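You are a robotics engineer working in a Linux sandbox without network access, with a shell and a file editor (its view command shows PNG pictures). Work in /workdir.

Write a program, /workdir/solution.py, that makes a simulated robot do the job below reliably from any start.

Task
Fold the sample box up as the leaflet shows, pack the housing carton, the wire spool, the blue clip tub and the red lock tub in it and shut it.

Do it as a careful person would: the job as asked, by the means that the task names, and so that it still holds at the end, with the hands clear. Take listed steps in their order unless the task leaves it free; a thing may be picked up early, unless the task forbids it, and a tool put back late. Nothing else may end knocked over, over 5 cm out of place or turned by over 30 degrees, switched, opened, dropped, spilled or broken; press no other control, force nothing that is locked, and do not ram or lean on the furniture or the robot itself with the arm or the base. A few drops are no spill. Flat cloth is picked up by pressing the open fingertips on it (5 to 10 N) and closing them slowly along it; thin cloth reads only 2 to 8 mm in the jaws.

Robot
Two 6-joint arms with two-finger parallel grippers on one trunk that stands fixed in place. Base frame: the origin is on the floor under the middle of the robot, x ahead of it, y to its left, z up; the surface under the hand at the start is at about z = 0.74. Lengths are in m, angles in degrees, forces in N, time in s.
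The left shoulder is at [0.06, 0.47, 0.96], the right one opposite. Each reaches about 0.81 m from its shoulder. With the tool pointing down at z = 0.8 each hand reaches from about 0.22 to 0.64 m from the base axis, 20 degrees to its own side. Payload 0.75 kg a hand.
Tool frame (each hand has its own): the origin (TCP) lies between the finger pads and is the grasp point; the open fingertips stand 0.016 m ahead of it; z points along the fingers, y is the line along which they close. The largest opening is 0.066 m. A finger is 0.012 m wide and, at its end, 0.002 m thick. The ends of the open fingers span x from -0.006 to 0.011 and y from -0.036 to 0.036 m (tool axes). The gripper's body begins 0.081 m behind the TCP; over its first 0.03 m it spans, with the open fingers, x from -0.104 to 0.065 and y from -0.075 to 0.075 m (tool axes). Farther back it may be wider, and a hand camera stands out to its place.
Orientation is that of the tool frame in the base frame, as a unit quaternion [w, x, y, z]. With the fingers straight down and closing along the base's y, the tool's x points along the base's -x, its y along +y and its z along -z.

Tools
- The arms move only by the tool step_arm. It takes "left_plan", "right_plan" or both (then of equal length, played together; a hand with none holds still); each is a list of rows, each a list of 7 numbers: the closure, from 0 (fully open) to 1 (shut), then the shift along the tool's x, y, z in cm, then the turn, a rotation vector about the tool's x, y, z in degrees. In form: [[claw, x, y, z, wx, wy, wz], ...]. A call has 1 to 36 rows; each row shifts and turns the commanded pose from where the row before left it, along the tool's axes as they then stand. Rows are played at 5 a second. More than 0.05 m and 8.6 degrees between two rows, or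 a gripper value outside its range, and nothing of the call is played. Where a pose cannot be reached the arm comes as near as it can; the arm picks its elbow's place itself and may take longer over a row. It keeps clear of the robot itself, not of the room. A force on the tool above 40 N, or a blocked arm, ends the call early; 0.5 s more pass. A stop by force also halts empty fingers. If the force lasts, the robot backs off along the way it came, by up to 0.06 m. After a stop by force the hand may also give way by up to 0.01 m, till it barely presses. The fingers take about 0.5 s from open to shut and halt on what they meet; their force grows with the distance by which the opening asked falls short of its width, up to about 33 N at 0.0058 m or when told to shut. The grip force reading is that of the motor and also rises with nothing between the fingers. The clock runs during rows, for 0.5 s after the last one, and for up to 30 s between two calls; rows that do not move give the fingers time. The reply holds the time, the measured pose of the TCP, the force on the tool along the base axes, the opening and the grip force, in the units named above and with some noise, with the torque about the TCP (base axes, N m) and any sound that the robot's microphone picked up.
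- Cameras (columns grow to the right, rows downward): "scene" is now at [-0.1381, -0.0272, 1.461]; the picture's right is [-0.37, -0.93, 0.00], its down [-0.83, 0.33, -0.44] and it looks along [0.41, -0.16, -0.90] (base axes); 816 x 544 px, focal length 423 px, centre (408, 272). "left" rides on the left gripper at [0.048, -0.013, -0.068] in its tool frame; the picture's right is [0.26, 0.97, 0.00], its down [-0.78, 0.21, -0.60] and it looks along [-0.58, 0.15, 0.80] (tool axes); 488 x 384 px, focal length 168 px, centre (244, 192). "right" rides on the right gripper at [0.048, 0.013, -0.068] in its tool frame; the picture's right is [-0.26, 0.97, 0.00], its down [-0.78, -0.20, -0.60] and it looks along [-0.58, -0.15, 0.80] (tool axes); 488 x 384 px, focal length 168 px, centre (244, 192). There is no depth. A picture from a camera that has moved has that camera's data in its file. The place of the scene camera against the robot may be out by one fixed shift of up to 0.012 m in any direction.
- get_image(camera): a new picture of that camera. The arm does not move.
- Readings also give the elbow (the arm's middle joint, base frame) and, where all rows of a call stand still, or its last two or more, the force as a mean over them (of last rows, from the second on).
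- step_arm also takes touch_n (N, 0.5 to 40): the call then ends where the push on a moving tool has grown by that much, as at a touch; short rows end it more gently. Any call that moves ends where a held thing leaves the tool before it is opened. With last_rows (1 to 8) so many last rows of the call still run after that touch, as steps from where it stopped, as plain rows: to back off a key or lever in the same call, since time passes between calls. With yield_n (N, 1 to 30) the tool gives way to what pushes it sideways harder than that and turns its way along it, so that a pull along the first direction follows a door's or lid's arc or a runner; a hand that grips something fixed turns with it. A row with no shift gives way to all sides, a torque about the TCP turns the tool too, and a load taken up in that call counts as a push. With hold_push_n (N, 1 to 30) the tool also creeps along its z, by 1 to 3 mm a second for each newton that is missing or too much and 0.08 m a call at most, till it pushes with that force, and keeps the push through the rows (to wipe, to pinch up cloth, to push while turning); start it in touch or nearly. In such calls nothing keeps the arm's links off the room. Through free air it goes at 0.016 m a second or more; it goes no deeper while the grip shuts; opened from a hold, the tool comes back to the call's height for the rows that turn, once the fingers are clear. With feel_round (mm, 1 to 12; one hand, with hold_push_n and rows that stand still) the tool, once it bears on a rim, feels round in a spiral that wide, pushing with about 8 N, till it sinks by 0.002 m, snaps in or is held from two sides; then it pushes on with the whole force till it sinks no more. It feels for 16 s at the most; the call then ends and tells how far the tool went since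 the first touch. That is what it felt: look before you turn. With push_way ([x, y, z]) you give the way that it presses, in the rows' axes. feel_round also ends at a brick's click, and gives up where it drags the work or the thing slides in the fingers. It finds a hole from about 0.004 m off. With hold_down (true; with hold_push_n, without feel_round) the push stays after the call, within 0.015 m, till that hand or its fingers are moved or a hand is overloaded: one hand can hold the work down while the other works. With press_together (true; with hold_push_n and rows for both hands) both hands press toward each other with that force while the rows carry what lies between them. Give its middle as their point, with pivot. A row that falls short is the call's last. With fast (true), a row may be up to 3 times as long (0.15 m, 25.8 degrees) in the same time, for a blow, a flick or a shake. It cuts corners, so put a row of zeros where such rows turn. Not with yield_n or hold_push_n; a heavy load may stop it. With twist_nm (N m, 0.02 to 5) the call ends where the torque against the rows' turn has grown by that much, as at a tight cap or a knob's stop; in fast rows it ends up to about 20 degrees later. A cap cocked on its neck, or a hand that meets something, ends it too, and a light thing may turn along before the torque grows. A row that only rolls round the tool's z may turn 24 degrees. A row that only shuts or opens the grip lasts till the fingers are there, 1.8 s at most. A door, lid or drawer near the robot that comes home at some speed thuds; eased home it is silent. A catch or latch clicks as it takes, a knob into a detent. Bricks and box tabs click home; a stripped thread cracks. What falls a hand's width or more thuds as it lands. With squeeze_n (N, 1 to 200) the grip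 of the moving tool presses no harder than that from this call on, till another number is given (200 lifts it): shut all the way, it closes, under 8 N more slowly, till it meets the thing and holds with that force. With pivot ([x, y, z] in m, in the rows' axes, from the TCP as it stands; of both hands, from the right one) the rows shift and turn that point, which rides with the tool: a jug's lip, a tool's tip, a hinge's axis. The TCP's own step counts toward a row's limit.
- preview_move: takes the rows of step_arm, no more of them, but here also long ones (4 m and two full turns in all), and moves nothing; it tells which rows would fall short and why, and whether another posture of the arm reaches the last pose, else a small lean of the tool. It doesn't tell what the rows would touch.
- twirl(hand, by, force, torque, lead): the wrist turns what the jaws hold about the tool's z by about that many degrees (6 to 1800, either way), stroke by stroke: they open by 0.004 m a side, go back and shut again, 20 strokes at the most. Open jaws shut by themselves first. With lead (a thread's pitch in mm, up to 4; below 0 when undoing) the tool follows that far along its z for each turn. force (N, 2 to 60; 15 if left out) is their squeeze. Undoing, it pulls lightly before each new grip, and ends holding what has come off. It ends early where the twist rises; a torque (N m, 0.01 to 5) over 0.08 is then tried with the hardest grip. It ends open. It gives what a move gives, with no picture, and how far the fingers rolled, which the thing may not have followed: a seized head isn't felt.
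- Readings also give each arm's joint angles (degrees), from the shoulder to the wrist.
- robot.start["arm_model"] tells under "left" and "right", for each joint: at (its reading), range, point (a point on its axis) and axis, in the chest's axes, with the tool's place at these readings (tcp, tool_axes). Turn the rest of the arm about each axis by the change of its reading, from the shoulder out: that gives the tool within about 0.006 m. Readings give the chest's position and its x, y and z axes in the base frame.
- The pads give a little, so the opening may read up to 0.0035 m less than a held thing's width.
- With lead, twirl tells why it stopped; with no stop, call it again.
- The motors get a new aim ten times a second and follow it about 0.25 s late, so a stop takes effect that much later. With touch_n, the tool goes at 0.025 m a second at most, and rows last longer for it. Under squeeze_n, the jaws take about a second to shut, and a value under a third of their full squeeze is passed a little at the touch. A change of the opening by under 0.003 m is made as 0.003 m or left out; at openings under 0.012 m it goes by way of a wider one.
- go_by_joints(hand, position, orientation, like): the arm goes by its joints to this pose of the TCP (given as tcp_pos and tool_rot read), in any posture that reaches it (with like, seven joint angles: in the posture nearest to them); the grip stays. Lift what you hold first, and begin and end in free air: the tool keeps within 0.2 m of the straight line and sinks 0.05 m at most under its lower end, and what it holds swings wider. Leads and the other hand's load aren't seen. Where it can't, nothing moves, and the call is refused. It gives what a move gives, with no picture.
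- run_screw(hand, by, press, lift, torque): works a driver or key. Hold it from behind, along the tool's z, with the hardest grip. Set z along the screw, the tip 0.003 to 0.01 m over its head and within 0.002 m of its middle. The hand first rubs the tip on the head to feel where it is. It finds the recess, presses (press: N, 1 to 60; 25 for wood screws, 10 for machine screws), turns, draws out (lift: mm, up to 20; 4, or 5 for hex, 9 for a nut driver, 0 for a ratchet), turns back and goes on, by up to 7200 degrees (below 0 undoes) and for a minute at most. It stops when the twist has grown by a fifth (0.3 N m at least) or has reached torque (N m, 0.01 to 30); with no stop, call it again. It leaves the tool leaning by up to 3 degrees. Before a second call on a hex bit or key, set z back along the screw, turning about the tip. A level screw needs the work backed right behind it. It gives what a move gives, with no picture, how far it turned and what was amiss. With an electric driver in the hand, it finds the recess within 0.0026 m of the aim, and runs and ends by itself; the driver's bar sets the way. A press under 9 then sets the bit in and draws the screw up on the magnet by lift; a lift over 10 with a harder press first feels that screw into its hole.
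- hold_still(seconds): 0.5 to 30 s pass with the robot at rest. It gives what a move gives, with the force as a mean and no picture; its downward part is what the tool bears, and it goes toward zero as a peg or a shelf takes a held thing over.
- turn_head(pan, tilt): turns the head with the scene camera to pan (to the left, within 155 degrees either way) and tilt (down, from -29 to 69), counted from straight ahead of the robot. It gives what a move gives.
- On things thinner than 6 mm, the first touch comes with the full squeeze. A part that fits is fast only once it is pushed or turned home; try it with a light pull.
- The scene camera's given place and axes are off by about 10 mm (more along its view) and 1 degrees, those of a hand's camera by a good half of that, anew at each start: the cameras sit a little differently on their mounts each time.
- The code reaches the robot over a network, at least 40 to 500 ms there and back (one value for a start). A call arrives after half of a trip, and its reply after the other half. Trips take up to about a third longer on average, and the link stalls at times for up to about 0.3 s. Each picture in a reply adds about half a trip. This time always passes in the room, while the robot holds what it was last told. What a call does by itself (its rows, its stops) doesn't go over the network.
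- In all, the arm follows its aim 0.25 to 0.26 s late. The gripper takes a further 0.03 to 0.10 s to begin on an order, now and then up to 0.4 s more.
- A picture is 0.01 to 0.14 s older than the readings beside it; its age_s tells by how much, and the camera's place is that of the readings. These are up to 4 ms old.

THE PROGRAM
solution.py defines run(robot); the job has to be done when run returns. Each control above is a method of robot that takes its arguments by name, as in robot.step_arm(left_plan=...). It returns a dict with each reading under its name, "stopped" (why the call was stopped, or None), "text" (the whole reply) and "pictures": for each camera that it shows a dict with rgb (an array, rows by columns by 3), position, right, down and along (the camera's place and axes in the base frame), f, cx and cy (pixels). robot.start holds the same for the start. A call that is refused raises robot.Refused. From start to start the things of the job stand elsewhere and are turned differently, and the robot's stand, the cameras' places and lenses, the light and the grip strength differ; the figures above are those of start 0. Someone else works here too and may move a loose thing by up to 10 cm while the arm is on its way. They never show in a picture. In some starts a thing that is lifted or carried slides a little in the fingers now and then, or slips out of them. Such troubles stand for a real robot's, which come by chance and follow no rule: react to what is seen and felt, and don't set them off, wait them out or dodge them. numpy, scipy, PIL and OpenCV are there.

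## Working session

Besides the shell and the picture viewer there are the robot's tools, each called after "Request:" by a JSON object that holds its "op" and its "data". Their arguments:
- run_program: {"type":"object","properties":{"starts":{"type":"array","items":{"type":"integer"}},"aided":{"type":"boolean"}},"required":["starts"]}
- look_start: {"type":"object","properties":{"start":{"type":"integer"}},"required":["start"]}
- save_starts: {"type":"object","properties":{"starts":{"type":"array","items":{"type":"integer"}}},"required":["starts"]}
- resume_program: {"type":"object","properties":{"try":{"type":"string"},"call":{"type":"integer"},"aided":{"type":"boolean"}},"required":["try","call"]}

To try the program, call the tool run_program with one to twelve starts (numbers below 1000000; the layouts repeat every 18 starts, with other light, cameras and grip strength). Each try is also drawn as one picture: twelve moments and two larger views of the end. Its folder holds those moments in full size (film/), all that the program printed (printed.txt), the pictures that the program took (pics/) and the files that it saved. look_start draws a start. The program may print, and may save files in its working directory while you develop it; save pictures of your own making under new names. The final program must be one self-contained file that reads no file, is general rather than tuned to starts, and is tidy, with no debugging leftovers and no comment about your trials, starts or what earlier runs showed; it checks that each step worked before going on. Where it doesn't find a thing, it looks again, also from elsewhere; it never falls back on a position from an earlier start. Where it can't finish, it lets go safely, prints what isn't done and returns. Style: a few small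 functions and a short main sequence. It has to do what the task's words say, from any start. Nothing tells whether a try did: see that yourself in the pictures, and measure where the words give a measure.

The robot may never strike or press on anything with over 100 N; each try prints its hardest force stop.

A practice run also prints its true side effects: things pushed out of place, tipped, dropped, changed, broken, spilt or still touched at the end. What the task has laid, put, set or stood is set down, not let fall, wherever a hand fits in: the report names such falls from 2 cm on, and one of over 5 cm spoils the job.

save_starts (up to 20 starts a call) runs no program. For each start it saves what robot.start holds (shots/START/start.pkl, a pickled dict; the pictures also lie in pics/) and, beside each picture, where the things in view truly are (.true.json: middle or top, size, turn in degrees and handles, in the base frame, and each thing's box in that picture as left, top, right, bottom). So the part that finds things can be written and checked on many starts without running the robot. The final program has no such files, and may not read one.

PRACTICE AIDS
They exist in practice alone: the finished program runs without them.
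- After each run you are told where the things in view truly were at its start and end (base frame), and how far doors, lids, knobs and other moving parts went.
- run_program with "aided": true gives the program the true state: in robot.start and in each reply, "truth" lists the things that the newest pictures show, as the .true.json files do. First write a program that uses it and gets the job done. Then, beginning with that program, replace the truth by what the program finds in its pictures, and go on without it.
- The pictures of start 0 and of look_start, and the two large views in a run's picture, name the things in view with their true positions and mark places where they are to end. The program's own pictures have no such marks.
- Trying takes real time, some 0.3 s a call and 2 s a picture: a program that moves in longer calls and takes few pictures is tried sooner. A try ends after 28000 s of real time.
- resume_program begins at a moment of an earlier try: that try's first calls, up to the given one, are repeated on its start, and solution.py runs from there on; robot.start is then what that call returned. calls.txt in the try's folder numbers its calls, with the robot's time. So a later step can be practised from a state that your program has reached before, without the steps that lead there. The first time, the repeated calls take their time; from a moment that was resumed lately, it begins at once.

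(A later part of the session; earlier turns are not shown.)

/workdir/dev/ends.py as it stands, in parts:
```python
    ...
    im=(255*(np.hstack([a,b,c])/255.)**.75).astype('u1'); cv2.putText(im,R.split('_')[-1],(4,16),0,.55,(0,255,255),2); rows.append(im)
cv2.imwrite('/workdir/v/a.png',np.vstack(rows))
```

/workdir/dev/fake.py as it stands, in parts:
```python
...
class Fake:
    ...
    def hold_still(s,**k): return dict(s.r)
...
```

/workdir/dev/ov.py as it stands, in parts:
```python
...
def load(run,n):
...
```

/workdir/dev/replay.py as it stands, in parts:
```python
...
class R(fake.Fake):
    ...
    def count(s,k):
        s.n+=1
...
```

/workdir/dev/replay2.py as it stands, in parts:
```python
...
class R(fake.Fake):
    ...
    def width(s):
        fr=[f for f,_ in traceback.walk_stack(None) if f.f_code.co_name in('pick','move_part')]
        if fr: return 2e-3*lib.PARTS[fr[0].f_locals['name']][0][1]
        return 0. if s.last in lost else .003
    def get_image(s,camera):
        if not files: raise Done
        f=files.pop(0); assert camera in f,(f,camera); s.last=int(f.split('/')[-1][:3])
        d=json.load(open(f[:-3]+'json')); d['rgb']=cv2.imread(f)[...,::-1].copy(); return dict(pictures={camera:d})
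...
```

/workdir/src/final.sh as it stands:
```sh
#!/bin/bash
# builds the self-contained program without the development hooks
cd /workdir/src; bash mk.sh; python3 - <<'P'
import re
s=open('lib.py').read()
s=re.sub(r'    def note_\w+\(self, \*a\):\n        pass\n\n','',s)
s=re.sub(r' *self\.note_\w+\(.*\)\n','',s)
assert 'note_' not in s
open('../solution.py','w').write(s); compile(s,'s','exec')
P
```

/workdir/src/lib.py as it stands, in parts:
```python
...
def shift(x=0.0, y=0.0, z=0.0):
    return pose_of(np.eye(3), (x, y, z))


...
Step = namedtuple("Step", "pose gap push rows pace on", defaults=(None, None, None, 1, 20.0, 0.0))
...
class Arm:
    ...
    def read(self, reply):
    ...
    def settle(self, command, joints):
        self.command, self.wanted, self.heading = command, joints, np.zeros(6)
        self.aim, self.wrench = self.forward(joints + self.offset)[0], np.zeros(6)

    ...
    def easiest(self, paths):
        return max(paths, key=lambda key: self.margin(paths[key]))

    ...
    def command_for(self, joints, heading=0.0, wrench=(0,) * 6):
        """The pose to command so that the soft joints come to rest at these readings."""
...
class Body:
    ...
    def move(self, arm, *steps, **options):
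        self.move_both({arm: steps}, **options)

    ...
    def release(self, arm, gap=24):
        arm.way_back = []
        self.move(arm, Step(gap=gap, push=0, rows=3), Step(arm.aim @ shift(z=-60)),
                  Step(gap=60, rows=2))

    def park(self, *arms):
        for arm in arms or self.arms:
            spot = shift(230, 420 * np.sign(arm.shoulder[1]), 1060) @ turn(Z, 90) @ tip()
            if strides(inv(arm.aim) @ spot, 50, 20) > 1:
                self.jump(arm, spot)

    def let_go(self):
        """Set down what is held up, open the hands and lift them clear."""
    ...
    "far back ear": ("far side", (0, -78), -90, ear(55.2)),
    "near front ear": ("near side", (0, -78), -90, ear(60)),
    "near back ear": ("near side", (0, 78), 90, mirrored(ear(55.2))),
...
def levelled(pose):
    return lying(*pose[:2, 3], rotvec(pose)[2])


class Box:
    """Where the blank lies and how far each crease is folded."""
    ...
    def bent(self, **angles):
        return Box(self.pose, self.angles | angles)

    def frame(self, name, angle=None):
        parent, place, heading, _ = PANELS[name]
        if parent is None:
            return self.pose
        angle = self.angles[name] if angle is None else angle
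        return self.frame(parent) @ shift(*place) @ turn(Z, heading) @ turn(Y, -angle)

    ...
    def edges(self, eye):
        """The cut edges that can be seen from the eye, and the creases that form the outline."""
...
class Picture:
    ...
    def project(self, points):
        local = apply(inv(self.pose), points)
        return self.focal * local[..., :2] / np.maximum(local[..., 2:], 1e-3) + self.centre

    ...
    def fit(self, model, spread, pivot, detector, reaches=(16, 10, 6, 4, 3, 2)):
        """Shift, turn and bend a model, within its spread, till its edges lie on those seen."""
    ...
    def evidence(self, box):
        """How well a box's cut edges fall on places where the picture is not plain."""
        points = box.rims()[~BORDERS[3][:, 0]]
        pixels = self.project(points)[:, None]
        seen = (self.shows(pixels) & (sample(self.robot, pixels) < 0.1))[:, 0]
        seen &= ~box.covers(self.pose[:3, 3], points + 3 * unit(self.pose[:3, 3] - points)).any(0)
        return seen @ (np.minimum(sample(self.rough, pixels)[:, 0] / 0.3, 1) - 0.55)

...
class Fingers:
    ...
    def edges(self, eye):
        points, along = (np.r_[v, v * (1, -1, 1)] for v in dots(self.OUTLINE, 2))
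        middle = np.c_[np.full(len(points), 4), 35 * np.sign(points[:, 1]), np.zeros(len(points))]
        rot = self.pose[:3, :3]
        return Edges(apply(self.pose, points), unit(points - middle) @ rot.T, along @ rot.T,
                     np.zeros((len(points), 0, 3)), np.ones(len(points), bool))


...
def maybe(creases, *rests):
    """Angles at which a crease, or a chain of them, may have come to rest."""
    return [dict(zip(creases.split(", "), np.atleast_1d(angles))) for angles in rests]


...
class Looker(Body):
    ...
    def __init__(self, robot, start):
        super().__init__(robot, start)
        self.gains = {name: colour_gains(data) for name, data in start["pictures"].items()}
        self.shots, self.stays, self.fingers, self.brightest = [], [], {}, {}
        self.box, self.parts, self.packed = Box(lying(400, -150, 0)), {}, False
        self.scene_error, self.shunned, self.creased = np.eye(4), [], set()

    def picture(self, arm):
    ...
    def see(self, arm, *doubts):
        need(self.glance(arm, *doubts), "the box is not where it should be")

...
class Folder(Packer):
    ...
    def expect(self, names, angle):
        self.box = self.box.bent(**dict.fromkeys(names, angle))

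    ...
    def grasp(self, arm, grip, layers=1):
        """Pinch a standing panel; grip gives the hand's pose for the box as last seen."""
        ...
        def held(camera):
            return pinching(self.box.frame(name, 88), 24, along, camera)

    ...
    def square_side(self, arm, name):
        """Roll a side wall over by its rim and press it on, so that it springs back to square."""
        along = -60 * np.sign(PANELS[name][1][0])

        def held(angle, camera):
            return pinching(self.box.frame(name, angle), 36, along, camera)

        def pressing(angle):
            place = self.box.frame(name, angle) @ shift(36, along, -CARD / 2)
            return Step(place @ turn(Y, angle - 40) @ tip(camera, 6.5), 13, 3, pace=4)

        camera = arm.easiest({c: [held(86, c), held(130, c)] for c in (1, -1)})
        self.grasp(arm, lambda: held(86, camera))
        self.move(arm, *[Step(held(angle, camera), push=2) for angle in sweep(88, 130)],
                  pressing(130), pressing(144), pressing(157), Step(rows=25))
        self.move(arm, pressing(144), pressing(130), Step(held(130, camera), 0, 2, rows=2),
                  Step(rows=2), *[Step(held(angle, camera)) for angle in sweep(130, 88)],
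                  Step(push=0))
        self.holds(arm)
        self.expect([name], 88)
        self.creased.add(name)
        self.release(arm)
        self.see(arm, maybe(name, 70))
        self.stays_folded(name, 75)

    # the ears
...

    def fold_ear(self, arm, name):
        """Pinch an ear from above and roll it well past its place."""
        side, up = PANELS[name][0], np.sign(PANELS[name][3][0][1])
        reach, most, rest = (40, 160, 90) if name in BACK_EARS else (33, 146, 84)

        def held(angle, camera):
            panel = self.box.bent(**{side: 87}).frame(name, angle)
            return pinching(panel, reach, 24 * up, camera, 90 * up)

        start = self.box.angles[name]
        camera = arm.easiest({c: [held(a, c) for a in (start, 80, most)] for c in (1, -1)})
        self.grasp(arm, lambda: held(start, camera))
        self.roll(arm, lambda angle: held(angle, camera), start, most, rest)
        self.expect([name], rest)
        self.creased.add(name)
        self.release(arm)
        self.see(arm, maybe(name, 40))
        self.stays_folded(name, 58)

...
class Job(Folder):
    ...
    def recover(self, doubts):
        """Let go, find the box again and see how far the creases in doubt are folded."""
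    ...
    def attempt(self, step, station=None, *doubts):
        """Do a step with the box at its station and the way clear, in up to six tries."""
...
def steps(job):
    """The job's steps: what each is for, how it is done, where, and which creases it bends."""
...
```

```bash
cd /workdir && sed -i 's/walk_stack(None)/walk_stack(sys._getframe())/g' dev/replay2.py && python3 dev/replay2.py 086_start2210 2210 0 230 248 266 283 300 | cut -c1-200
```

```text
79 ['see', 'fold_side', '<lambda>'] True 0.89 [ 376.2 -211.   741.2] [ -0.1  -0.  -34.9] {}
91 ['see', 'flip', 'fold_side'] True 0.91 [ 373.7 -209.6  741.6] [  0.  -0. -36.] {'fs': 10}
101 ['see', 'flip', 'fold_side'] True 0.89 [ 370.9 -205.8  741.3] [  0.   -0.  -36.4] {'fs': 29}
109 ['see', 'fold_side', '<lambda>'] True 0.90 [ 398.4 -159.4  741.3] [-0.1  0.  -0.4] {'fs': 75}
115 ['see', 'fold_side', '<lambda>'] True 0.92 [ 397.9 -160.3  741. ] [-0.   0.1 -0.4] {'fs': 75}
125 ['see', 'flip', 'fold_side'] True 0.91 [ 399.1 -161.   741. ] [ 0.1  0.1 -0.4] {'fs': 76, 'ns': 11}
135 ['see', 'flip', 'fold_side'] True 0.91 [ 401.6 -161.   741. ] [ 0.1  0.1 -0.5] {'fs': 76, 'ns': 24}
144 ['see', 'flip', 'fold_side'] True 0.91 [ 404.7 -160.2  741.1] [ 0.   0.  -0.7] {'fs': 76, 'ns': 27}
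153 ['see', 'fold_side', '<lambda>'] True 0.82 [338.6 -33.7 741.1] [-0.2 -0.  -0.7] {'fs': 75, 'ns': 76}
181 ['see', 'pin', 'fold_pinned'] True 0.81 [340.8 -34.9 741.8] [ 0.   0.  -0.4] {'fs': 75, 'ns': 75}
185 ['grasp', 'square_side', 'fold_pinned'] True 0.78 [339.8 -34.  741.1] [-0.2 -0.  -0.7] {'fs': 75, 'ns': 75}
192 ['see', 'square_side', 'fold_pinned'] True 0.60 [340.8 -33.9 740.9] [-0.1  0.1 -0.5] {'fs': 75, 'ns': 73}
Trouble: the near side does not stay folded
201 ['see', 'inspect', 'recover'] True 0.72 [340.  -32.8 741.7] [-0.   0.1 -0.4] {'fs': 76, 'ns': 73}
206 ['see', 'pin', 'fold_pinned'] True 0.78 [341.4 -33.6 741.7] [-0.   0.  -0.2] {'fs': 75, 'ns': 73}
210 ['grasp', 'square_side', 'fold_pinned'] True 0.66 [340.8 -33.1 740.8] [-0.1  0.1 -0.4] {'fs': 76, 'ns': 73}
217 ['see', 'square_side', 'fold_pinned'] True 0.70 [340.4 -33.1 741.4] [-0.1 -0.  -0.3] {'fs': 75, 'ns': 93}
220 ['grasp', 'square_side', 'fold_pinned'] True 0.64 [340.3 -32.2 742.9] [ 0.1  0.3 -0.3] {'fs': 75, 'ns': 91}
227 ['see', 'square_side', 'fold_pinned'] True 0.51 [338.1 -33.7 742. ] [-0.   0.2 -0.6] {'fs': 88, 'ns': 89}
230 ['grasp', 'fold_ear', 'fold_pinned'] True 0.76 [339.5 -33.  741.4] [-0.   0.1 -0.9] {'fs': 87, 'ns': 92}
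Trouble: the right hand lost the card
239 ['see', 'inspect', 'recover'] True 0.85 [338.3 -32.6 741.9] [-0.   0.  -0.8] {'fs': 84, 'ns': 93, 'fbe': -4, 'nbe': -12}
244 ['see', 'pin', 'fold_pinned'] True 0.65 [339.  -33.1 741.3] [-0.  -0.  -0.8] {'fs': 84, 'ns': 93, 'fbe': -4, 'nbe': -12}
248 ['grasp', 'fold_ear', 'fold_pinned'] True 0.91 [339.4 -33.2 741.5] [ 0.   0.1 -0.8] {'fs': 84, 'ns': 92, 'fbe': -4, 'nbe': -12}
Trouble: the right hand lost the card
257 ['see', 'inspect', 'recover'] True 0.86 [337.9 -31.7 741.6] [-0.   0.  -0.7] {'fs': 83, 'ns': 93, 'fbe': -5, 'nbe': -12}
262 ['see', 'pin', 'fold_pinned'] True 0.66 [339.  -32.2 741.4] [-0.  -0.  -0.6] {'fs': 82, 'ns': 93, 'fbe': -5, 'nbe': -12}
266 ['grasp', 'fold_ear', 'fold_pinned'] True 0.91 [338.8 -32.3 741.2] [-0.   0.1 -0.8] {'fs': 82, 'ns': 92, 'fbe': -5, 'nbe': -12}
Trouble: the right hand lost the card
274 ['see', 'inspect', 'recover'] True 0.86 [337.5 -30.7 741.7] [-0.   0.  -0.6] {'fs': 83, 'ns': 93, 'fbe': -4, 'nbe': -12}
279 ['see', 'pin', 'fold_pinned'] True 0.67 [338.7 -31.2 741.3] [-0.  -0.  -0.5] {'fs': 82, 'ns': 93, 'fbe': -4, 'nbe': -12}
283 ['grasp', 'fold_ear', 'fold_pinned'] True 0.91 [338.1 -31.2 741.4] [ 0.   0.1 -0.6] {'fs': 82, 'ns': 92, 'fbe': -4, 'nbe': -12}
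Trouble: the right hand lost the card
291 ['see', 'inspect', 'recover'] True 0.88 [337.2 -30.2 741.7] [-0.   0.  -0.6] {'fs': 82, 'ns': 93, 'fbe': -4, 'nbe': -12}
296 ['see', 'pin', 'fold_pinned'] True 0.65 [338.2 -30.9 741.4] [-0.  -0.  -0.5] {'fs': 82, 'ns': 93, 'fbe': -4, 'nbe': -12}
300 ['grasp', 'fold_ear', 'fold_pinned'] True 0.91 [338.  -31.  741.2] [ 0.   0.1 -0.6] {'fs': 82, 'ns': 92, 'fbe': -4, 'nbe': -12}
Trouble: the right hand lost the card
end Trouble('too many tries')
left [ 0.1  0.1 -0.4  0.4  0.3  1.8] [-6.5 -2.2  6.   0.   0.4 -0.4]
right [ 0.1  0.1 -0.1 -0.3  0.2 -1.1] [10.2  2.7 -5.2 -0.4 -0.5 -0. ]
```

```bash
cd /workdir && cat runs/07*/out.txt | grep -E "^[0-9]+ (grasp|roll|square_s|take_wal|raise_ba) " | grep -oE " [lr] .* g[0-9]+/[0-9]+" | awk '{print $1, $NF}' | awk -F'[ /]' '$3>5{print $1,$2}' | sort | uniq -c | sort -k2,2 -k3,3V | tr '\n' ';'; cat > solution.py <<'E'
def run(robot):
    print(robot.start["text"][:900])
    r = robot.get_image(camera="right")
    r = robot.get_image(camera="left")
    r = robot.hold_still(seconds=1)
    print(r["right_opening"], r["right_grasp_force"])
    for x in r.get("truth") or []:
        if "box" in x["name"]:
            print(x["name"], x.get("now"), x.get("centre"))
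E
```

```text
    120 l g2;     36 l g8;     17 l g9;    536 r g2;     14 r g3;     20 r g5;     14 r g6;      3 r g14;      6 r g15;
```

Request:
{"op": "resume_program", "data": {"try": "086_start2210", "call": 212, "aided": true}}

```text
start 2210: the program ran to its end; ended at 493 s after 3 calls; force stops 0; side effects: sample box inner is still touched; picture: runs/088_start2210/film.png
truly, at the start (base frame, m): sample box middle [0.377, -0.211, 0.741], turned 145.0 degrees; housing carton middle [0.513, 0.104, 0.751], turned -119.0 degrees; sample box inside top [0.376, -0.212, 0.743], turned 145.0 degrees; wire spool middle [0.378, 0.039, 0.751], turned 30.0 degrees; blue clip tub middle [0.432, 0.174, 0.751], turned -150.0 degrees; red lock tub middle [0.276, 0.058, 0.751], turned 143.0 degrees; sample box right side middle [0.287, -0.148, 0.741], turned to 0.0 degrees (shut 90.0, open 0.0); sample box back wall middle [0.317, -0.297, 0.741], turned to -0.0 degrees (shut 90.0, open 0.0); sample box front wall middle [0.437, -0.124, 0.741], turned to -0.0 degrees (shut 90.0, open 0.0); sample box left side middle [0.468, -0.274, 0.741], turned to 0.0 degrees (shut 90.0, open 0.0); sample box right back ear middle [0.227, -0.234, 0.741], turned to 0.0 degrees (shut 90.0, open 0.0); sample box wall top middle [0.453, -0.102, 0.741], turned to -0.0 degrees (shut 90.0, open 0.0); sample box right front ear middle [0.348, -0.06, 0.741], turned to -0.0 degrees (shut 90.0, open 0.0); sample box left back ear middle [0.408, -0.36, 0.741], turned to 0.0 degrees (shut 90.0, open 0.0); sample box inner wall middle [0.468, -0.081, 0.741], turned to 0.0 degrees (shut 90.0, open 0.0); sample box left front ear middle [0.529, -0.185, 0.741], turned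 to -0.0 degrees (shut 90.0, open 0.0)
truly, at the end (base frame, m): sample box middle [0.339, -0.031, 0.742], turned 179.0 degrees; housing carton middle [0.513, 0.104, 0.751], turned -119.0 degrees; sample box inside top [0.339, -0.033, 0.743], turned 179.0 degrees; wire spool middle [0.566, 0.155, 0.751], turned 51.0 degrees; blue clip tub middle [0.426, 0.192, 0.751], turned -149.0 degrees; sample box inner wall middle [0.341, 0.127, 0.741], turned to 0.3 degrees (shut 90.0, open 0.0); sample box wall top middle [0.341, 0.101, 0.741], turned to -0.2 degrees (shut 90.0, open 0.0); sample box right back ear middle [0.245, -0.134, 0.765], turned to -12.4 degrees (shut 90.0, open 0.0); sample box front wall middle [0.34, 0.074, 0.741], turned to -0.0 degrees (shut 90.0, open 0.0); sample box back wall middle [0.338, -0.137, 0.741], turned to 0.0 degrees (shut 90.0, open 0.0); sample box right side middle [0.252, -0.03, 0.765], turned to 87.8 degrees (shut 90.0, open 0.0); sample box left front ear middle [0.43, 0.075, 0.765], turned to -2.2 degrees (shut 90.0, open 0.0); sample box right front ear middle [0.247, 0.077, 0.765], turned to -12.3 degrees (shut 90.0, open 0.0); sample box lid middle [0.337, -0.237, 0.741], turned to 0.0 degrees (shut 90.0, open 0.0); sample box right lid wing middle [0.236, -0.238, 0.742], turned to 0.2 degrees (shut 90.0, open 0.0); black test lead middle [0.348, 0.279, 0.743]
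truly, parts that move: sample box right side turns from 90 (shut) to 0 (open) degrees: 0 at the start, 0 to 148.1 on the way, 87.8 at the end; sample box back wall turns from 90 (shut) to 0 (open) degrees: -0 at the start, -0.7 to 0.5 on the way, 0 at the end; sample box front wall turns from 90 (shut) to 0 (open) degrees: -0 at the start, -0.7 to 0.6 on the way, -0 at the end; sample box left side turns from 90 (shut) to 0 (open) degrees: 0 at the start, 0 to 143.4 on the way, 84.5 at the end; sample box right back ear turns from 90 (shut) to 0 (open) degrees: 0 at the start, -27.8 to 0.4 on the way, -12.4 at the end; sample box wall top turns from 90 (shut) to 0 (open) degrees: -0 at the start, -0.4 to 0.1 on the way, -0.2 at the end; sample box right front ear turns from 90 (shut) to 0 (open) degrees: -0 at the start, -27.8 to 0.4 on the way, -12.3 at the end; sample box left back ear turns from 90 (shut) to 0 (open) degrees: 0 at the start, -15.2 to 0.4 on the way, -2.6 at the end
time: 490.4
left_tcp_pos: [0.3421, 0.1346, 0.7583]
left_tool_rot: [0.003, -0.69, 0.724, 0.001]
left_contact_force: [0.6, -1.4, 16.6]
left_mean force: [1.38, -1.39, 17.04]
left_moment: [0.01, 0.07, -0.07]
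left_opening: 0.0
left_grasp_force: 24.8
left_joint angles: [50.1, 35.9, 0.0, 98.5, -0.4, 45.6, 137.6]
left_elbow: [0.2039, 0.2979, 1.1679]
right_tcp_pos: [0.2928, -0.1185, 0.7818]
right_tool_rot: [0.024, 0.107, 0.994, 0.003]
right_contact_force: [0.1, 0.9, 3.5]
right_mean force: [-0.93, -0.64, 3.79]
right_moment: [-0.29, 0.1, 0.04]
right_opening: 0.0
right_grasp_force: 25.6
right_joint angles: [57.6, 29.9, 0.0, 104.3, -3.3, 44.3, 72.1]
right_elbow: [0.168, -0.3001, 1.19]
right joints allow a turn about the tool's z of: [100.0, -240.0]
chest position: [-0.0002, -0.0001, 0.96]
chest axes: [[1.0, 0.0, 0.0002], [0.0, 1.0, 0.0001], [-0.0002, -0.0001, 1.0]]
head pan, tilt: [-0.1, 58.0]
0.0 26.4
sample box None [0.339, -0.031, 0.742]
sample box inside None None
sample box inner wall 0.3 [0.341, 0.127, 0.741]
sample box wall top -0.2 [0.341, 0.101, 0.741]
sample box right back ear -12.4 [0.245, -0.134, 0.765]
sample box front wall -0.0 [0.34, 0.074, 0.741]
sample box back wall 0.0 [0.338, -0.137, 0.741]
sample box right side 87.8 [0.252, -0.03, 0.765]
sample box left front ear -2.2 [0.43, 0.075, 0.765]
sample box right front ear -12.3 [0.247, 0.077, 0.765]
sample box lid 0.0 [0.337, -0.237, 0.741]
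sample box left back ear -2.6 [0.428, -0.137, 0.765]
```

```bash
cd /workdir && cp keep/v3.py solution.py; sed -n 449,604p solution.py; cat > dev/t_h2.py <<'E'
import sys,pickle,numpy as np
sys.path.insert(0,'/workdir/src'); sys.dont_write_bytecode=True
import lib
from lib import *
S=pickle.load(open('/tmp/saved_2210.pkl','rb'))
job=pickle.load(open('/workdir/dev/job_2210.pkl','rb'))
for n in (201,239,257,274,291):
    pic,before,doubts,k,pose,after=S[n]
    for first in (0,78):
        box=Box(levelled(before.pose),before.angles|{'near back ear':first,'far back ear':0}); job.box=box
        spread=job.spread(6,0.4,{'near back ear'}); out=[]
        for a in (first,0,12,25,42,60,80):
            f=pic.fit(box.bent(**{'near back ear':a}),spread,pose[:3,3],pic.card_edge,(24,16,10,6,4,3,2))
            out.append(f"{a}>{f.model.angles['near back ear']:.0f}: {pic.evidence(f.model):.0f}+{40*f.support:.0f}")
        print(n,first,' | '.join(out))
E
python3 dev/t_h2.py
```

```text
def inside(outline, points):
    corners = np.array(outline, float)
    sides, rays = np.roll(corners, -1, 0) - corners, points[:, None, :2] - corners
    return (sides[:, 0] * rays[..., 1] > sides[:, 1] * rays[..., 0]).all(1)


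def lineage(name):
    return [name] + lineage(PANELS[name][0]) if name else []


def dots(line, spacing):
    """Points along a line of corners, and the line's direction at each."""
    line = np.array(line, float)
    points, along = [], []
    for a, b in zip(line, line[1:]):
        count = max(1, int(np.linalg.norm(b - a) / spacing))
        points += list(np.linspace(a, b, count + 2)[1:-1])
        along += [unit(b - a)] * count
    return np.array(points), np.array(along)


def borders():
    """Points round the panels: place, outward direction, panel number, and whether on a crease."""
    flat, found = Box(np.eye(4)).frames(), []
    outlines = [outline for *_, outline in PANELS.values()]
    for number, name in enumerate(PANELS):
        for line in CUTS.get(name, [outlines[number]]):
            points, along = dots([(x, y, 0) for x, y in line + line[:1]], 4)
            outward = np.cross(along, Z)
            beyond = apply(flat[number], points + outward / 2)
            joined = np.any([inside(outline, apply(inv(frame), beyond)) for frame, outline
                             in zip(flat, outlines)], 0) & (name != "base")
            keep = ~joined | (points[:, 0] == 0)
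            found.append([v[keep] for v in (points, outward, np.full(len(keep), number),
                                            joined[:, None])])
    return [np.concatenate(part) for part in zip(*found)]


BORDERS = borders()
CARRIED = np.array([[hinge in lineage(name) for hinge in HINGES] for name in PANELS])


# ---------------------------------------------------------------- seeing

Fit = namedtuple("Fit", "model cover support")
Shot = namedtuple("Shot", "arm joints seen pivot weight stay")


def sample(image, pixels):
    return cv2.remap(image, *np.moveaxis(pixels, -1, 0).astype("f4"), cv2.INTER_LINEAR,
                     borderMode=cv2.BORDER_REPLICATE)


def contrast(image):
    return cv2.morphologyEx(image, cv2.MORPH_GRADIENT, np.ones((3, 3)))


class Picture:
    """A picture, its camera's pose, and maps of where it shows card and robot."""

    def __init__(self, data, pose, gains=1.0):
        self.pose, self.focal = pose, data["f"]
        self.centre = np.array([data["cx"], data["cy"]]) - 0.5
        self.rgb = cv2.GaussianBlur((data["rgb"] * gains).astype("f4"), (0, 0), 0.6)
        smooth = cv2.GaussianBlur(self.rgb, (0, 0), 1)
        red, green, blue = smooth.transpose(2, 0, 1)
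        total = smooth.sum(2) + 15
        warm, ruddy = (red - blue) / total, (red - green) / total
        card = (warm > 0.09) & (warm < 0.32) & (ruddy > 0.03) & (ruddy < 0.15) & (total > 110)
        black = ((smooth.max(2) < 62) & (red - blue < 20)).astype("u1")
        patch = np.ones((7, 7), "u1")
        self.robot = cv2.dilate(cv2.morphologyEx(black, cv2.MORPH_OPEN, patch), patch).astype("f4")
        self.card = card.astype("f4")
        self.tan = np.maximum(self.rgb[..., 0] - self.rgb[..., 2], 0) + 0.15 * self.rgb[..., 1]
        self.rough = contrast(np.log(self.rgb + 15)).max(2)

    def project(self, points):
        local = apply(inv(self.pose), points)
        return self.focal * local[..., :2] / np.maximum(local[..., 2:], 1e-3) + self.centre

    def shows(self, pixels):
        return ((pixels > 2) & (pixels < 2 * self.centre - 2)).all(-1)

    def card_edge(self, lines):
        """How sharply card ends at each place along lines of pixels."""
        tan = sample(self.tan, lines)
        drop = tan[:, 4:-8] - tan[:, 8:-4]
        good = (sample(self.card, lines[:, :-12]) > 0.5) & (drop > 0.15 * (tan[:, 4:-8] + 10))
        return drop, good & (sample(self.robot, lines[:, 6:-6]) < 0.1)

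    def finger_edge(self, lines):
        light = sample(self.rgb.max(2), lines)
        rise = light[:, 8:-4] - light[:, 4:-8]
        return rise, (light[:, :-12].clip(62) == 62) & (rise > 15)

    def match(self, edges, detector, reach):
        """For the edge points in view: the way across each, and how far off the edge is seen."""
        pixels = self.project(edges.points)
        view = self.shows(pixels)
        if detector == self.card_edge and view.any():
            view[view] = sample(self.robot, pixels[view, None])[:, 0] < 0.1
        edges, pixels = Edges(*(v[view] for v in edges)), pixels[view]
        if not view.any():
            return edges, pixels, np.zeros(0)
        along = self.project(edges.points + 0.1 * edges.along) - pixels
        across = unit(np.c_[along[:, 1], -along[:, 0]])
        out = self.project(edges.points + 0.1 * edges.outward) - pixels
        across *= np.sign((across * out).sum(1))[:, None]
        steps = np.arange(-reach - 3, reach + 3.1, 0.5)
        lines = pixels[:, None] + steps[:, None] * across[:, None]
        strength, good = detector(lines)
        steps, good = steps[6:-6], good & self.shows(lines[:, 6:-6])
        score = strength * good * np.exp(-0.75 * (steps / reach) ** 2)
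        rows, peak = np.arange(len(pixels)), score.argmax(1)
        best = peak.clip(1, len(steps) - 2)
        a, b, c = (strength[rows, best + k] for k in (-1, 0, 1))
        vertex = np.clip(0.5 * (a - c) / np.minimum(a - 2 * b + c, -1e-6), -1, 1)
        offset = steps[best] + 0.5 * vertex + 0.4 * (detector == self.card_edge)
        return edges, across, np.where((peak == best) & (score[rows, peak] > 0), offset, np.nan)

    def fit(self, model, spread, pivot, detector, reaches=(16, 10, 6, 4, 3, 2)):
        """Shift, turn and bend a model, within its spread, till its edges lie on those seen."""
        eye, prior = self.pose[:3, 3], np.diag(np.maximum(spread, 1e-3) ** -2.0)
        total = np.zeros(len(spread))
        for reach in reaches:
            edges, across, offset = self.match(model.edges(eye), detector, reach)
            found, offset = np.isfinite(offset), np.nan_to_num(offset)
            local = apply(inv(self.pose), edges.points)
            slope = np.c_[across, -(across * local[:, :2]).sum(1) / local[:, 2]]
            slope = (slope * self.focal / local[:, 2:]) @ self.pose[:3, :3].T
            jac = np.c_[slope, np.radians(np.cross(edges.points - pivot, slope)),
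                        np.einsum("nki,ni->nk", edges.motion, slope)]
            change = np.zeros(len(spread))
            for scale in np.maximum(0.5, 0.5 * reach * 0.8 ** np.arange(8)):
                error = offset - jac @ change
                weight = found / (1 + (error / scale) ** 2) ** 2 / max(scale, 1.5) ** 2
                information = jac.T @ (jac * weight[:, None]) + prior
                change = np.linalg.solve(information, jac.T @ (weight * offset) - prior @ total)
            model, total = model.nudged(change, pivot), total + change
        near = (found & (np.abs(offset - jac @ change) < 1))[edges.free]
        return Fit(model, np.linalg.inv(information), near.sum() / (len(near) + 8))

    def evidence(self, box):
        """How well a box's cut edges fall on places where the picture is not plain."""
        points = box.rims()[~BORDERS[3][:, 0]]
        pixels = self.project(points)[:, None]
        seen = (self.shows(pixels) & (sample(self.robot, pixels) < 0.1))[:, 0]
        seen &= ~box.covers(self.pose[:3, 3], points + 3 * unit(self.pose[:3, 3] - points)).any(0)
        return seen @ (np.minimum(sample(self.rough, pixels)[:, 0] / 0.3, 1) - 0.55)

    def top_view(self, image, points):
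        """An image's values at a grid of points, and whether each point is in the picture."""
        pixels = self.project(points)
        return sample(image, pixels), self.shows(pixels)

201 0 0>0: 18+29 | 0>0: 18+29 | 12>12: 16+29 | 25>25: 16+29 | 42>42: 15+29 | 60>60: 14+29 | 80>80: 13+29
201 78 78>78: 13+29 | 0>0: 18+29 | 12>12: 16+29 | 25>25: 16+29 | 42>42: 15+29 | 60>60: 14+29 | 80>80: 13+29
239 0 0>-12: 18+32 | 0>-12: 18+32 | 12>12: 19+31 | 25>25: 13+31 | 42>42: 19+31 | 60>60: 19+31 | 80>80: 19+31
239 78 78>78: 19+31 | 0>-12: 18+32 | 12>12: 19+31 | 25>25: 13+31 | 42>42: 19+31 | 60>60: 19+31 | 80>80: 19+31
257 0 0>-11: 22+34 | 0>-11: 22+34 | 12>12: 23+33 | 25>25: 17+33 | 42>42: 23+33 | 60>60: 23+33 | 80>80: 23+33
257 78 78>78: 23+33 | 0>-11: 22+34 | 12>12: 23+33 | 25>25: 17+33 | 42>42: 23+33 | 60>60: 23+33 | 80>80: 23+33
274 0 0>-4: 25+33 | 0>-4: 25+33 | 12>12: 26+33 | 25>25: 21+33 | 42>42: 27+33 | 60>60: 26+33 | 80>80: 27+33
274 78 78>78: 27+33 | 0>-4: 25+33 | 12>12: 26+33 | 25>25: 21+33 | 42>42: 27+33 | 60>60: 26+33 | 80>80: 27+33
291 0 0>-11: 33+35 | 0>-11: 33+35 | 12>12: 33+34 | 25>25: 28+34 | 42>42: 34+34 | 60>60: 34+34 | 80>80: 33+34
291 78 78>78: 33+34 | 0>-11: 33+35 | 12>12: 33+34 | 25>25: 28+34 | 42>42: 34+34 | 60>60: 34+34 | 80>80: 33+34
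```

```bash
cd /workdir && cat > dev/t_o2.py <<'E'
import sys,pickle,numpy as np,cv2
sys.path.insert(0,'/workdir/src'); sys.dont_write_bytecode=True
from lib import *
S=pickle.load(open('/tmp/saved_2210.pkl','rb')); ims=[]
for n,(x0,y0) in ((192,(130,20)),(217,(130,20)),(201,(100,20)),(239,(100,20))):
    pic,before,doubts,k,pose,after=S[n]
    im=cv2.resize(pic.rgb.clip(0,255).astype('u1')[y0:y0+180,x0:x0+250,::-1],None,fx=3,fy=3,interpolation=cv2.INTER_CUBIC)
    im=(255*(im/255.)**.75).astype('u1')
    true=Box(after.pose,after.angles|{'near side':87.8,'near back ear':-12,'near front ear':-12})
    for b,c in ((after,(0,0,255)),(true,(0,255,0))):
        for u,v in pic.project(b.edges(pic.pose[:3,3]).points): cv2.circle(im,(int((u-x0+.5)*3),int((v-y0+.5)*3)),1,c,-1)
    cv2.putText(im,str(n),(4,16),0,.55,(0,255,255),2); ims.append(im)
cv2.imwrite('/workdir/v/a.png',np.vstack([np.hstack(ims[:2]),np.hstack(ims[2:])]))
E
python3 dev/t_o2.py
```

```text
(no output)
```

View /workdir/v/a.png

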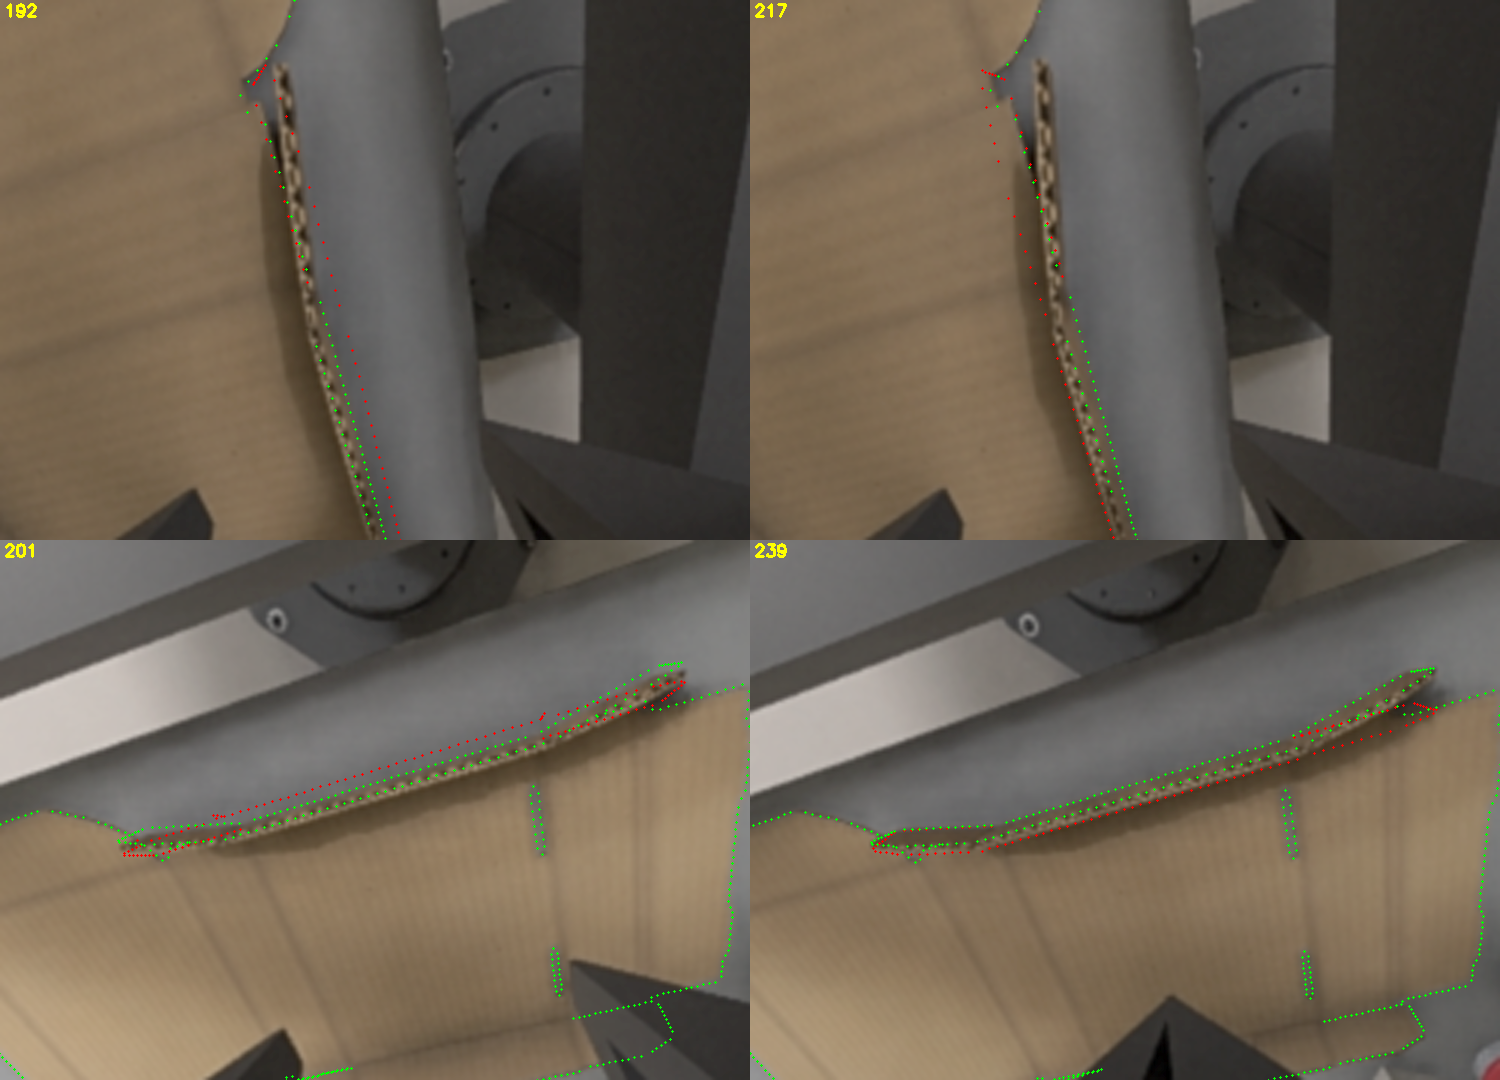

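```bash
cd /workdir && python3 - <<'E'
p='src/g_fold.py'; s=open(p).read()
old='''        self.creased.add(name)
        self.release(arm)
        self.see(arm, maybe(name, 70))
'''
new='''        self.creased.add(name)
        self.release(arm)
        self.move(arm, Step(shift(*-35 * self.box.frame(name, 0)[:3, 0]) @ arm.aim))
        self.see(arm, maybe(name, 70))
'''
assert s.count(old)==1; s=s.replace(old,new)
old='''    def fold_ear(self, arm, name):
'''
new='''    def ear_angle(self, name):
        """Where to reach for an ear; one that has been bent is not sought twice in one place."""
        if name not in self.sought:
            return 0
        angle = max([self.box.angles[name], 80, 0, 40],
                    key=lambda guess: np.abs(np.subtract(self.sought[name], guess)).min(initial=25))
        self.sought[name].append(angle)
        return angle

    def fold_ear(self, arm, name):
'''
assert s.count(old)==1; s=s.replace(old,new)
old='''        start = self.box.angles[name]
        camera = arm.easiest({c: [held(a, c) for a in (start, 80, most)] for c in (1, -1)})
        self.grasp(arm, lambda: held(start, camera))
'''
new='''        start = self.ear_angle(name)
        self.expect([name], start)
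        camera = arm.easiest({c: [held(a, c) for a in (start, 80, most)] for c in (1, -1)})
        self.grasp(arm, lambda: held(start, camera))
        self.sought[name] = []
'''
assert s.count(old)==1; s=s.replace(old,new)
open(p,'w').write(s)
p='src/e_look.py'; s=open(p).read()
old="        self.scene_error, self.shunned, self.creased = np.eye(4), [], set()\n"
new="        self.scene_error, self.shunned, self.creased, self.sought = np.eye(4), [], set(), {}\n"
assert s.count(old)==1; open(p,'w').write(s.replace(old,new))
E
bash src/final.sh; diff keep/v3.py solution.py; awk 'length>100' solution.py; cp solution.py keep/v4.py
cat > solution.py <<'E'
import sys, pickle
sys.dont_write_bytecode = True; sys.path.insert(0, '/workdir/src')
from lib import *
import lib
def run(robot):
    job = pickle.load(open('/workdir/dev/job_2210.pkl', 'rb')); job.robot = robot
    for a in job.arms:
        a.read(robot.start)
    job.right.settle(job.right.command_for(job.right.joints), job.right.joints)
    job.box = job.box.bent(**{'near back ear': 78}); job.sought = {'near back ear': [78]}; job.creased = set()
    take, glance, T = job.take, job.glance, {}
    N = {'right side':'near side','left side':'far side','right front ear':'near front ear','left front ear':'far front ear','right back ear':'near back ear','left back ear':'far back ear'}
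    def loud(reply, moved):
        T.update({N[x['name'][11:]]: x.get('now') for x in reply.get('truth') or [] if x['name'][11:] in N})
        take(reply, moved)
    def look(arm, *d, **k):
        ok = glance(arm, *d, **k); f = sys._getframe(1)
        if f.f_code.co_name == 'see': f = f.f_back
        print(f.f_code.co_name, ok, *[f"{''.join(w[0] for w in k.split())}={job.box.angles[k]:.0f}/{T.get(k, 0):.0f}" for k in N.values()])
        return ok
    job.take, job.glance = loud, look
    S = steps(job)
    job.recover(S[5][3:])
    for st in S[5:7]: job.attempt(*st[1:])
    job.let_go(); job.park()
E
```

```text
858c858
<         self.scene_error, self.shunned, self.creased = np.eye(4), [], set()
---
>         self.scene_error, self.shunned, self.creased, self.sought = np.eye(4), [], set(), {}
1375a1376
>         self.move(arm, Step(shift(*-35 * self.box.frame(name, 0)[:3, 0]) @ arm.aim))
1392a1394,1402
>     def ear_angle(self, name):
>         """Where to reach for an ear; one that has been bent is not sought twice in one place."""
>         if name not in self.sought:
>             return 0
>         angle = max([self.box.angles[name], 80, 0, 40],
>                     key=lambda guess: np.abs(np.subtract(self.sought[name], guess)).min(initial=25))
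>         self.sought[name].append(angle)
>         return angle
> 
1402c1412,1413
<         start = self.box.angles[name]
---
>         start = self.ear_angle(name)
>         self.expect([name], start)
1404a1416
>         self.sought[name] = []
```

Request:
{"op": "resume_program", "data": {"try": "086_start2210", "call": 212, "aided": true}}

```text
start 2210: the program ran to its end; ended at 713 s after 83 calls; force stops 0; side effects: none; picture: runs/089_start2210/film.png
truly, at the start (base frame, m): sample box middle [0.377, -0.211, 0.741], turned 145.0 degrees; housing carton middle [0.513, 0.104, 0.751], turned -119.0 degrees; sample box inside top [0.376, -0.212, 0.743], turned 145.0 degrees; wire spool middle [0.378, 0.039, 0.751], turned 30.0 degrees; blue clip tub middle [0.432, 0.174, 0.751], turned -150.0 degrees; red lock tub middle [0.276, 0.058, 0.751], turned 143.0 degrees; sample box right side middle [0.287, -0.148, 0.741], turned to 0.0 degrees (shut 90.0, open 0.0); sample box back wall middle [0.317, -0.297, 0.741], turned to -0.0 degrees (shut 90.0, open 0.0); sample box front wall middle [0.437, -0.124, 0.741], turned to -0.0 degrees (shut 90.0, open 0.0); sample box left side middle [0.468, -0.274, 0.741], turned to 0.0 degrees (shut 90.0, open 0.0); sample box right back ear middle [0.227, -0.234, 0.741], turned to 0.0 degrees (shut 90.0, open 0.0); sample box wall top middle [0.453, -0.102, 0.741], turned to -0.0 degrees (shut 90.0, open 0.0); sample box right front ear middle [0.348, -0.06, 0.741], turned to -0.0 degrees (shut 90.0, open 0.0); sample box left back ear middle [0.408, -0.36, 0.741], turned to 0.0 degrees (shut 90.0, open 0.0); sample box inner wall middle [0.468, -0.081, 0.741], turned to 0.0 degrees (shut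 90.0, open 0.0); sample box left front ear middle [0.529, -0.185, 0.741], turned to -0.0 degrees (shut 90.0, open 0.0)
truly, at the end (base frame, m): sample box middle [0.336, -0.03, 0.742], turned 179.0 degrees; housing carton middle [0.513, 0.104, 0.751], turned -119.0 degrees; sample box inside top [0.336, -0.032, 0.743], turned 179.0 degrees; wire spool middle [0.566, 0.155, 0.751], turned 51.0 degrees; blue clip tub middle [0.426, 0.192, 0.751], turned -149.0 degrees; red lock tub middle [0.503, 0.177, 0.751], turned 172.0 degrees; red test lead middle [0.348, 0.377, 0.743]; sample box lid flap middle [0.329, -0.331, 0.742], turned to 0.1 degrees (shut 90.0, open 0.0); black test lead middle [0.348, 0.279, 0.743]; sample box right lid wing middle [0.231, -0.236, 0.742], turned to 0.2 degrees (shut 90.0, open 0.0); sample box lid middle [0.331, -0.236, 0.741], turned to 0.3 degrees (shut 90.0, open 0.0); red lead plug middle [0.467, 0.4, 0.746], turned -90.0 degrees; green lead plug middle [0.467, 0.452, 0.746], turned -90.0 degrees; red lead plug middle [0.467, 0.354, 0.746], turned -90.0 degrees; black lead plug middle [0.467, 0.302, 0.746], turned -90.0 degrees; sample box left lid wing middle [0.431, -0.241, 0.742], turned to 0.1 degrees (shut 90.0, open 0.0)
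truly, parts that move: sample box right side turns from 90 (shut) to 0 (open) degrees: 0 at the start, 0 to 148.1 on the way, 86.8 at the end; sample box back wall turns from 90 (shut) to 0 (open) degrees: -0 at the start, -1.2 to 0.4 on the way, -0.4 at the end; sample box front wall turns from 90 (shut) to 0 (open) degrees: -0 at the start, -1.6 to 0.3 on the way, 0.2 at the end; sample box left side turns from 90 (shut) to 0 (open) degrees: 0 at the start, 0 to 143.5 on the way, 85.5 at the end; sample box right back ear turns from 90 (shut) to 0 (open) degrees: 0 at the start, -27.8 to 157 on the way, 89.1 at the end; sample box wall top turns from 90 (shut) to 0 (open) degrees: -0 at the start, -0.4 to 0.7 on the way, -0.2 at the end; sample box right front ear turns from 90 (shut) to 0 (open) degrees: -0 at the start, -27.8 to 145.2 on the way, 82.8 at the end; sample box left back ear turns from 90 (shut) to 0 (open) degrees: 0 at the start, -16 to 155.5 on the way, 90.2 at the end
inspect True ns=93/88 fs=83/84 nfe=0/-12 ffe=-0/-2 nbe=78/-12 fbe=-5/-3
pin True ns=93/88 fs=82/84 nfe=0/-12 ffe=-0/-2 nbe=78/-12 fbe=-5/-3
grasp True ns=93/88 fs=82/84 nfe=0/-12 ffe=-0/-2 nbe=78/-12 fbe=-5/-3
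square_side True ns=84/88 fs=83/84 nfe=0/-13 ffe=-0/-2 nbe=78/-13 fbe=-5/-3
grasp True ns=85/88 fs=82/84 nfe=0/-13 ffe=-0/-2 nbe=78/-13 fbe=-5/-3
square_side True ns=86/88 fs=84/85 nfe=0/-13 ffe=-0/-4 nbe=78/-13 fbe=-5/-4
grasp True ns=86/88 fs=84/85 nfe=0/-13 ffe=-0/-4 nbe=-0/-13 fbe=-5/-4
fold_ear True ns=86/86 fs=84/85 nfe=0/-13 ffe=-0/-4 nbe=90/89 fbe=-5/-4
grasp True ns=86/86 fs=84/85 nfe=0/-13 ffe=-0/-4 nbe=89/89 fbe=0/-4
fold_ear True ns=86/86 fs=84/85 nfe=0/-13 ffe=-0/-4 nbe=88/89 fbe=89/90
pin True ns=86/86 fs=84/85 nfe=0/-13 ffe=-0/-4 nbe=88/89 fbe=89/90
grasp True ns=85/86 fs=84/85 nfe=0/-13 ffe=-0/-4 nbe=88/89 fbe=89/90
fold_ear True ns=85/86 fs=84/86 nfe=0/-13 ffe=83/84 nbe=88/89 fbe=89/90
grasp True ns=85/86 fs=84/86 nfe=-0/-13 ffe=84/84 nbe=88/89 fbe=89/90
fold_ear True ns=86/87 fs=84/86 nfe=82/83 ffe=83/84 nbe=88/89 fbe=89/90
```

```bash
cd /workdir && cp keep/v4.py solution.py && md5sum solution.py && cat dev/ends.py && python3 - <<'E'
import cv2,glob
ims=[]
for r in ('086_start1806',):
    fs=sorted(glob.glob(f'runs/{r}/pics/*.png')); print([f[-13:-4] for f in fs[-26:]])
E
mv runs/086_start2210 runs/x86_start2210; python3 dev/ends.py 086; mv runs/x86_start2210 runs/086_start2210
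```

```text
7f498da747200bda56b082e2f42c09be  solution.py
import sys,cv2,numpy as np,glob,os
rows=[]
for R in sorted(glob.glob(f'/workdir/runs/{sys.argv[1]}*'),key=lambda r:int(r.split('start')[1])):
    if len(sys.argv)>2 and R.split('start')[1] not in sys.argv[2:]: continue
    key=lambda f:int(os.path.basename(f).split('_')[0])
    L=sorted(glob.glob(R+'/pics/*_left.png'),key=key)[-1]; Rr=sorted(glob.glob(R+'/pics/*_right.png'),key=key)[-1]
    F=sorted(glob.glob(R+'/film/*'))
    a=cv2.resize(cv2.imread(L)[40:230,130:380],(395,300),interpolation=cv2.INTER_CUBIC); b=cv2.resize(cv2.imread(Rr)[:130,150:440],(669,300),interpolation=cv2.INTER_CUBIC)
    f=cv2.imread(R+'/film.png')[600:1000,20:620]; c=cv2.imread([x for x in F if 'end' not in x][-1]); H,W=c.shape[:2]
    c=cv2.resize(c[int(H*.33):int(H*.66),int(W*.36):int(W*.66)],(409,300),interpolation=cv2.INTER_CUBIC)
    im=(255*(np.hstack([a,b,c])/255.)**.75).astype('u1'); cv2.putText(im,R.split('_')[-1],(4,16),0,.55,(0,255,255),2); rows.append(im)
cv2.imwrite('/workdir/v/a.png',np.vstack(rows))
['329_right', '/345_left', '349_scene', '/351_left', '/354_left', '364_right', '369_right', '377_right', '383_right', '386_right', '394_right', '397_right', '406_right', '413_scene', '/415_left', '/418_left', '/424_left', '/427_left', '/434_left', '/437_left', '/443_left', '/446_left', '/452_left', '454_scene', '/456_left', '478_right']
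```

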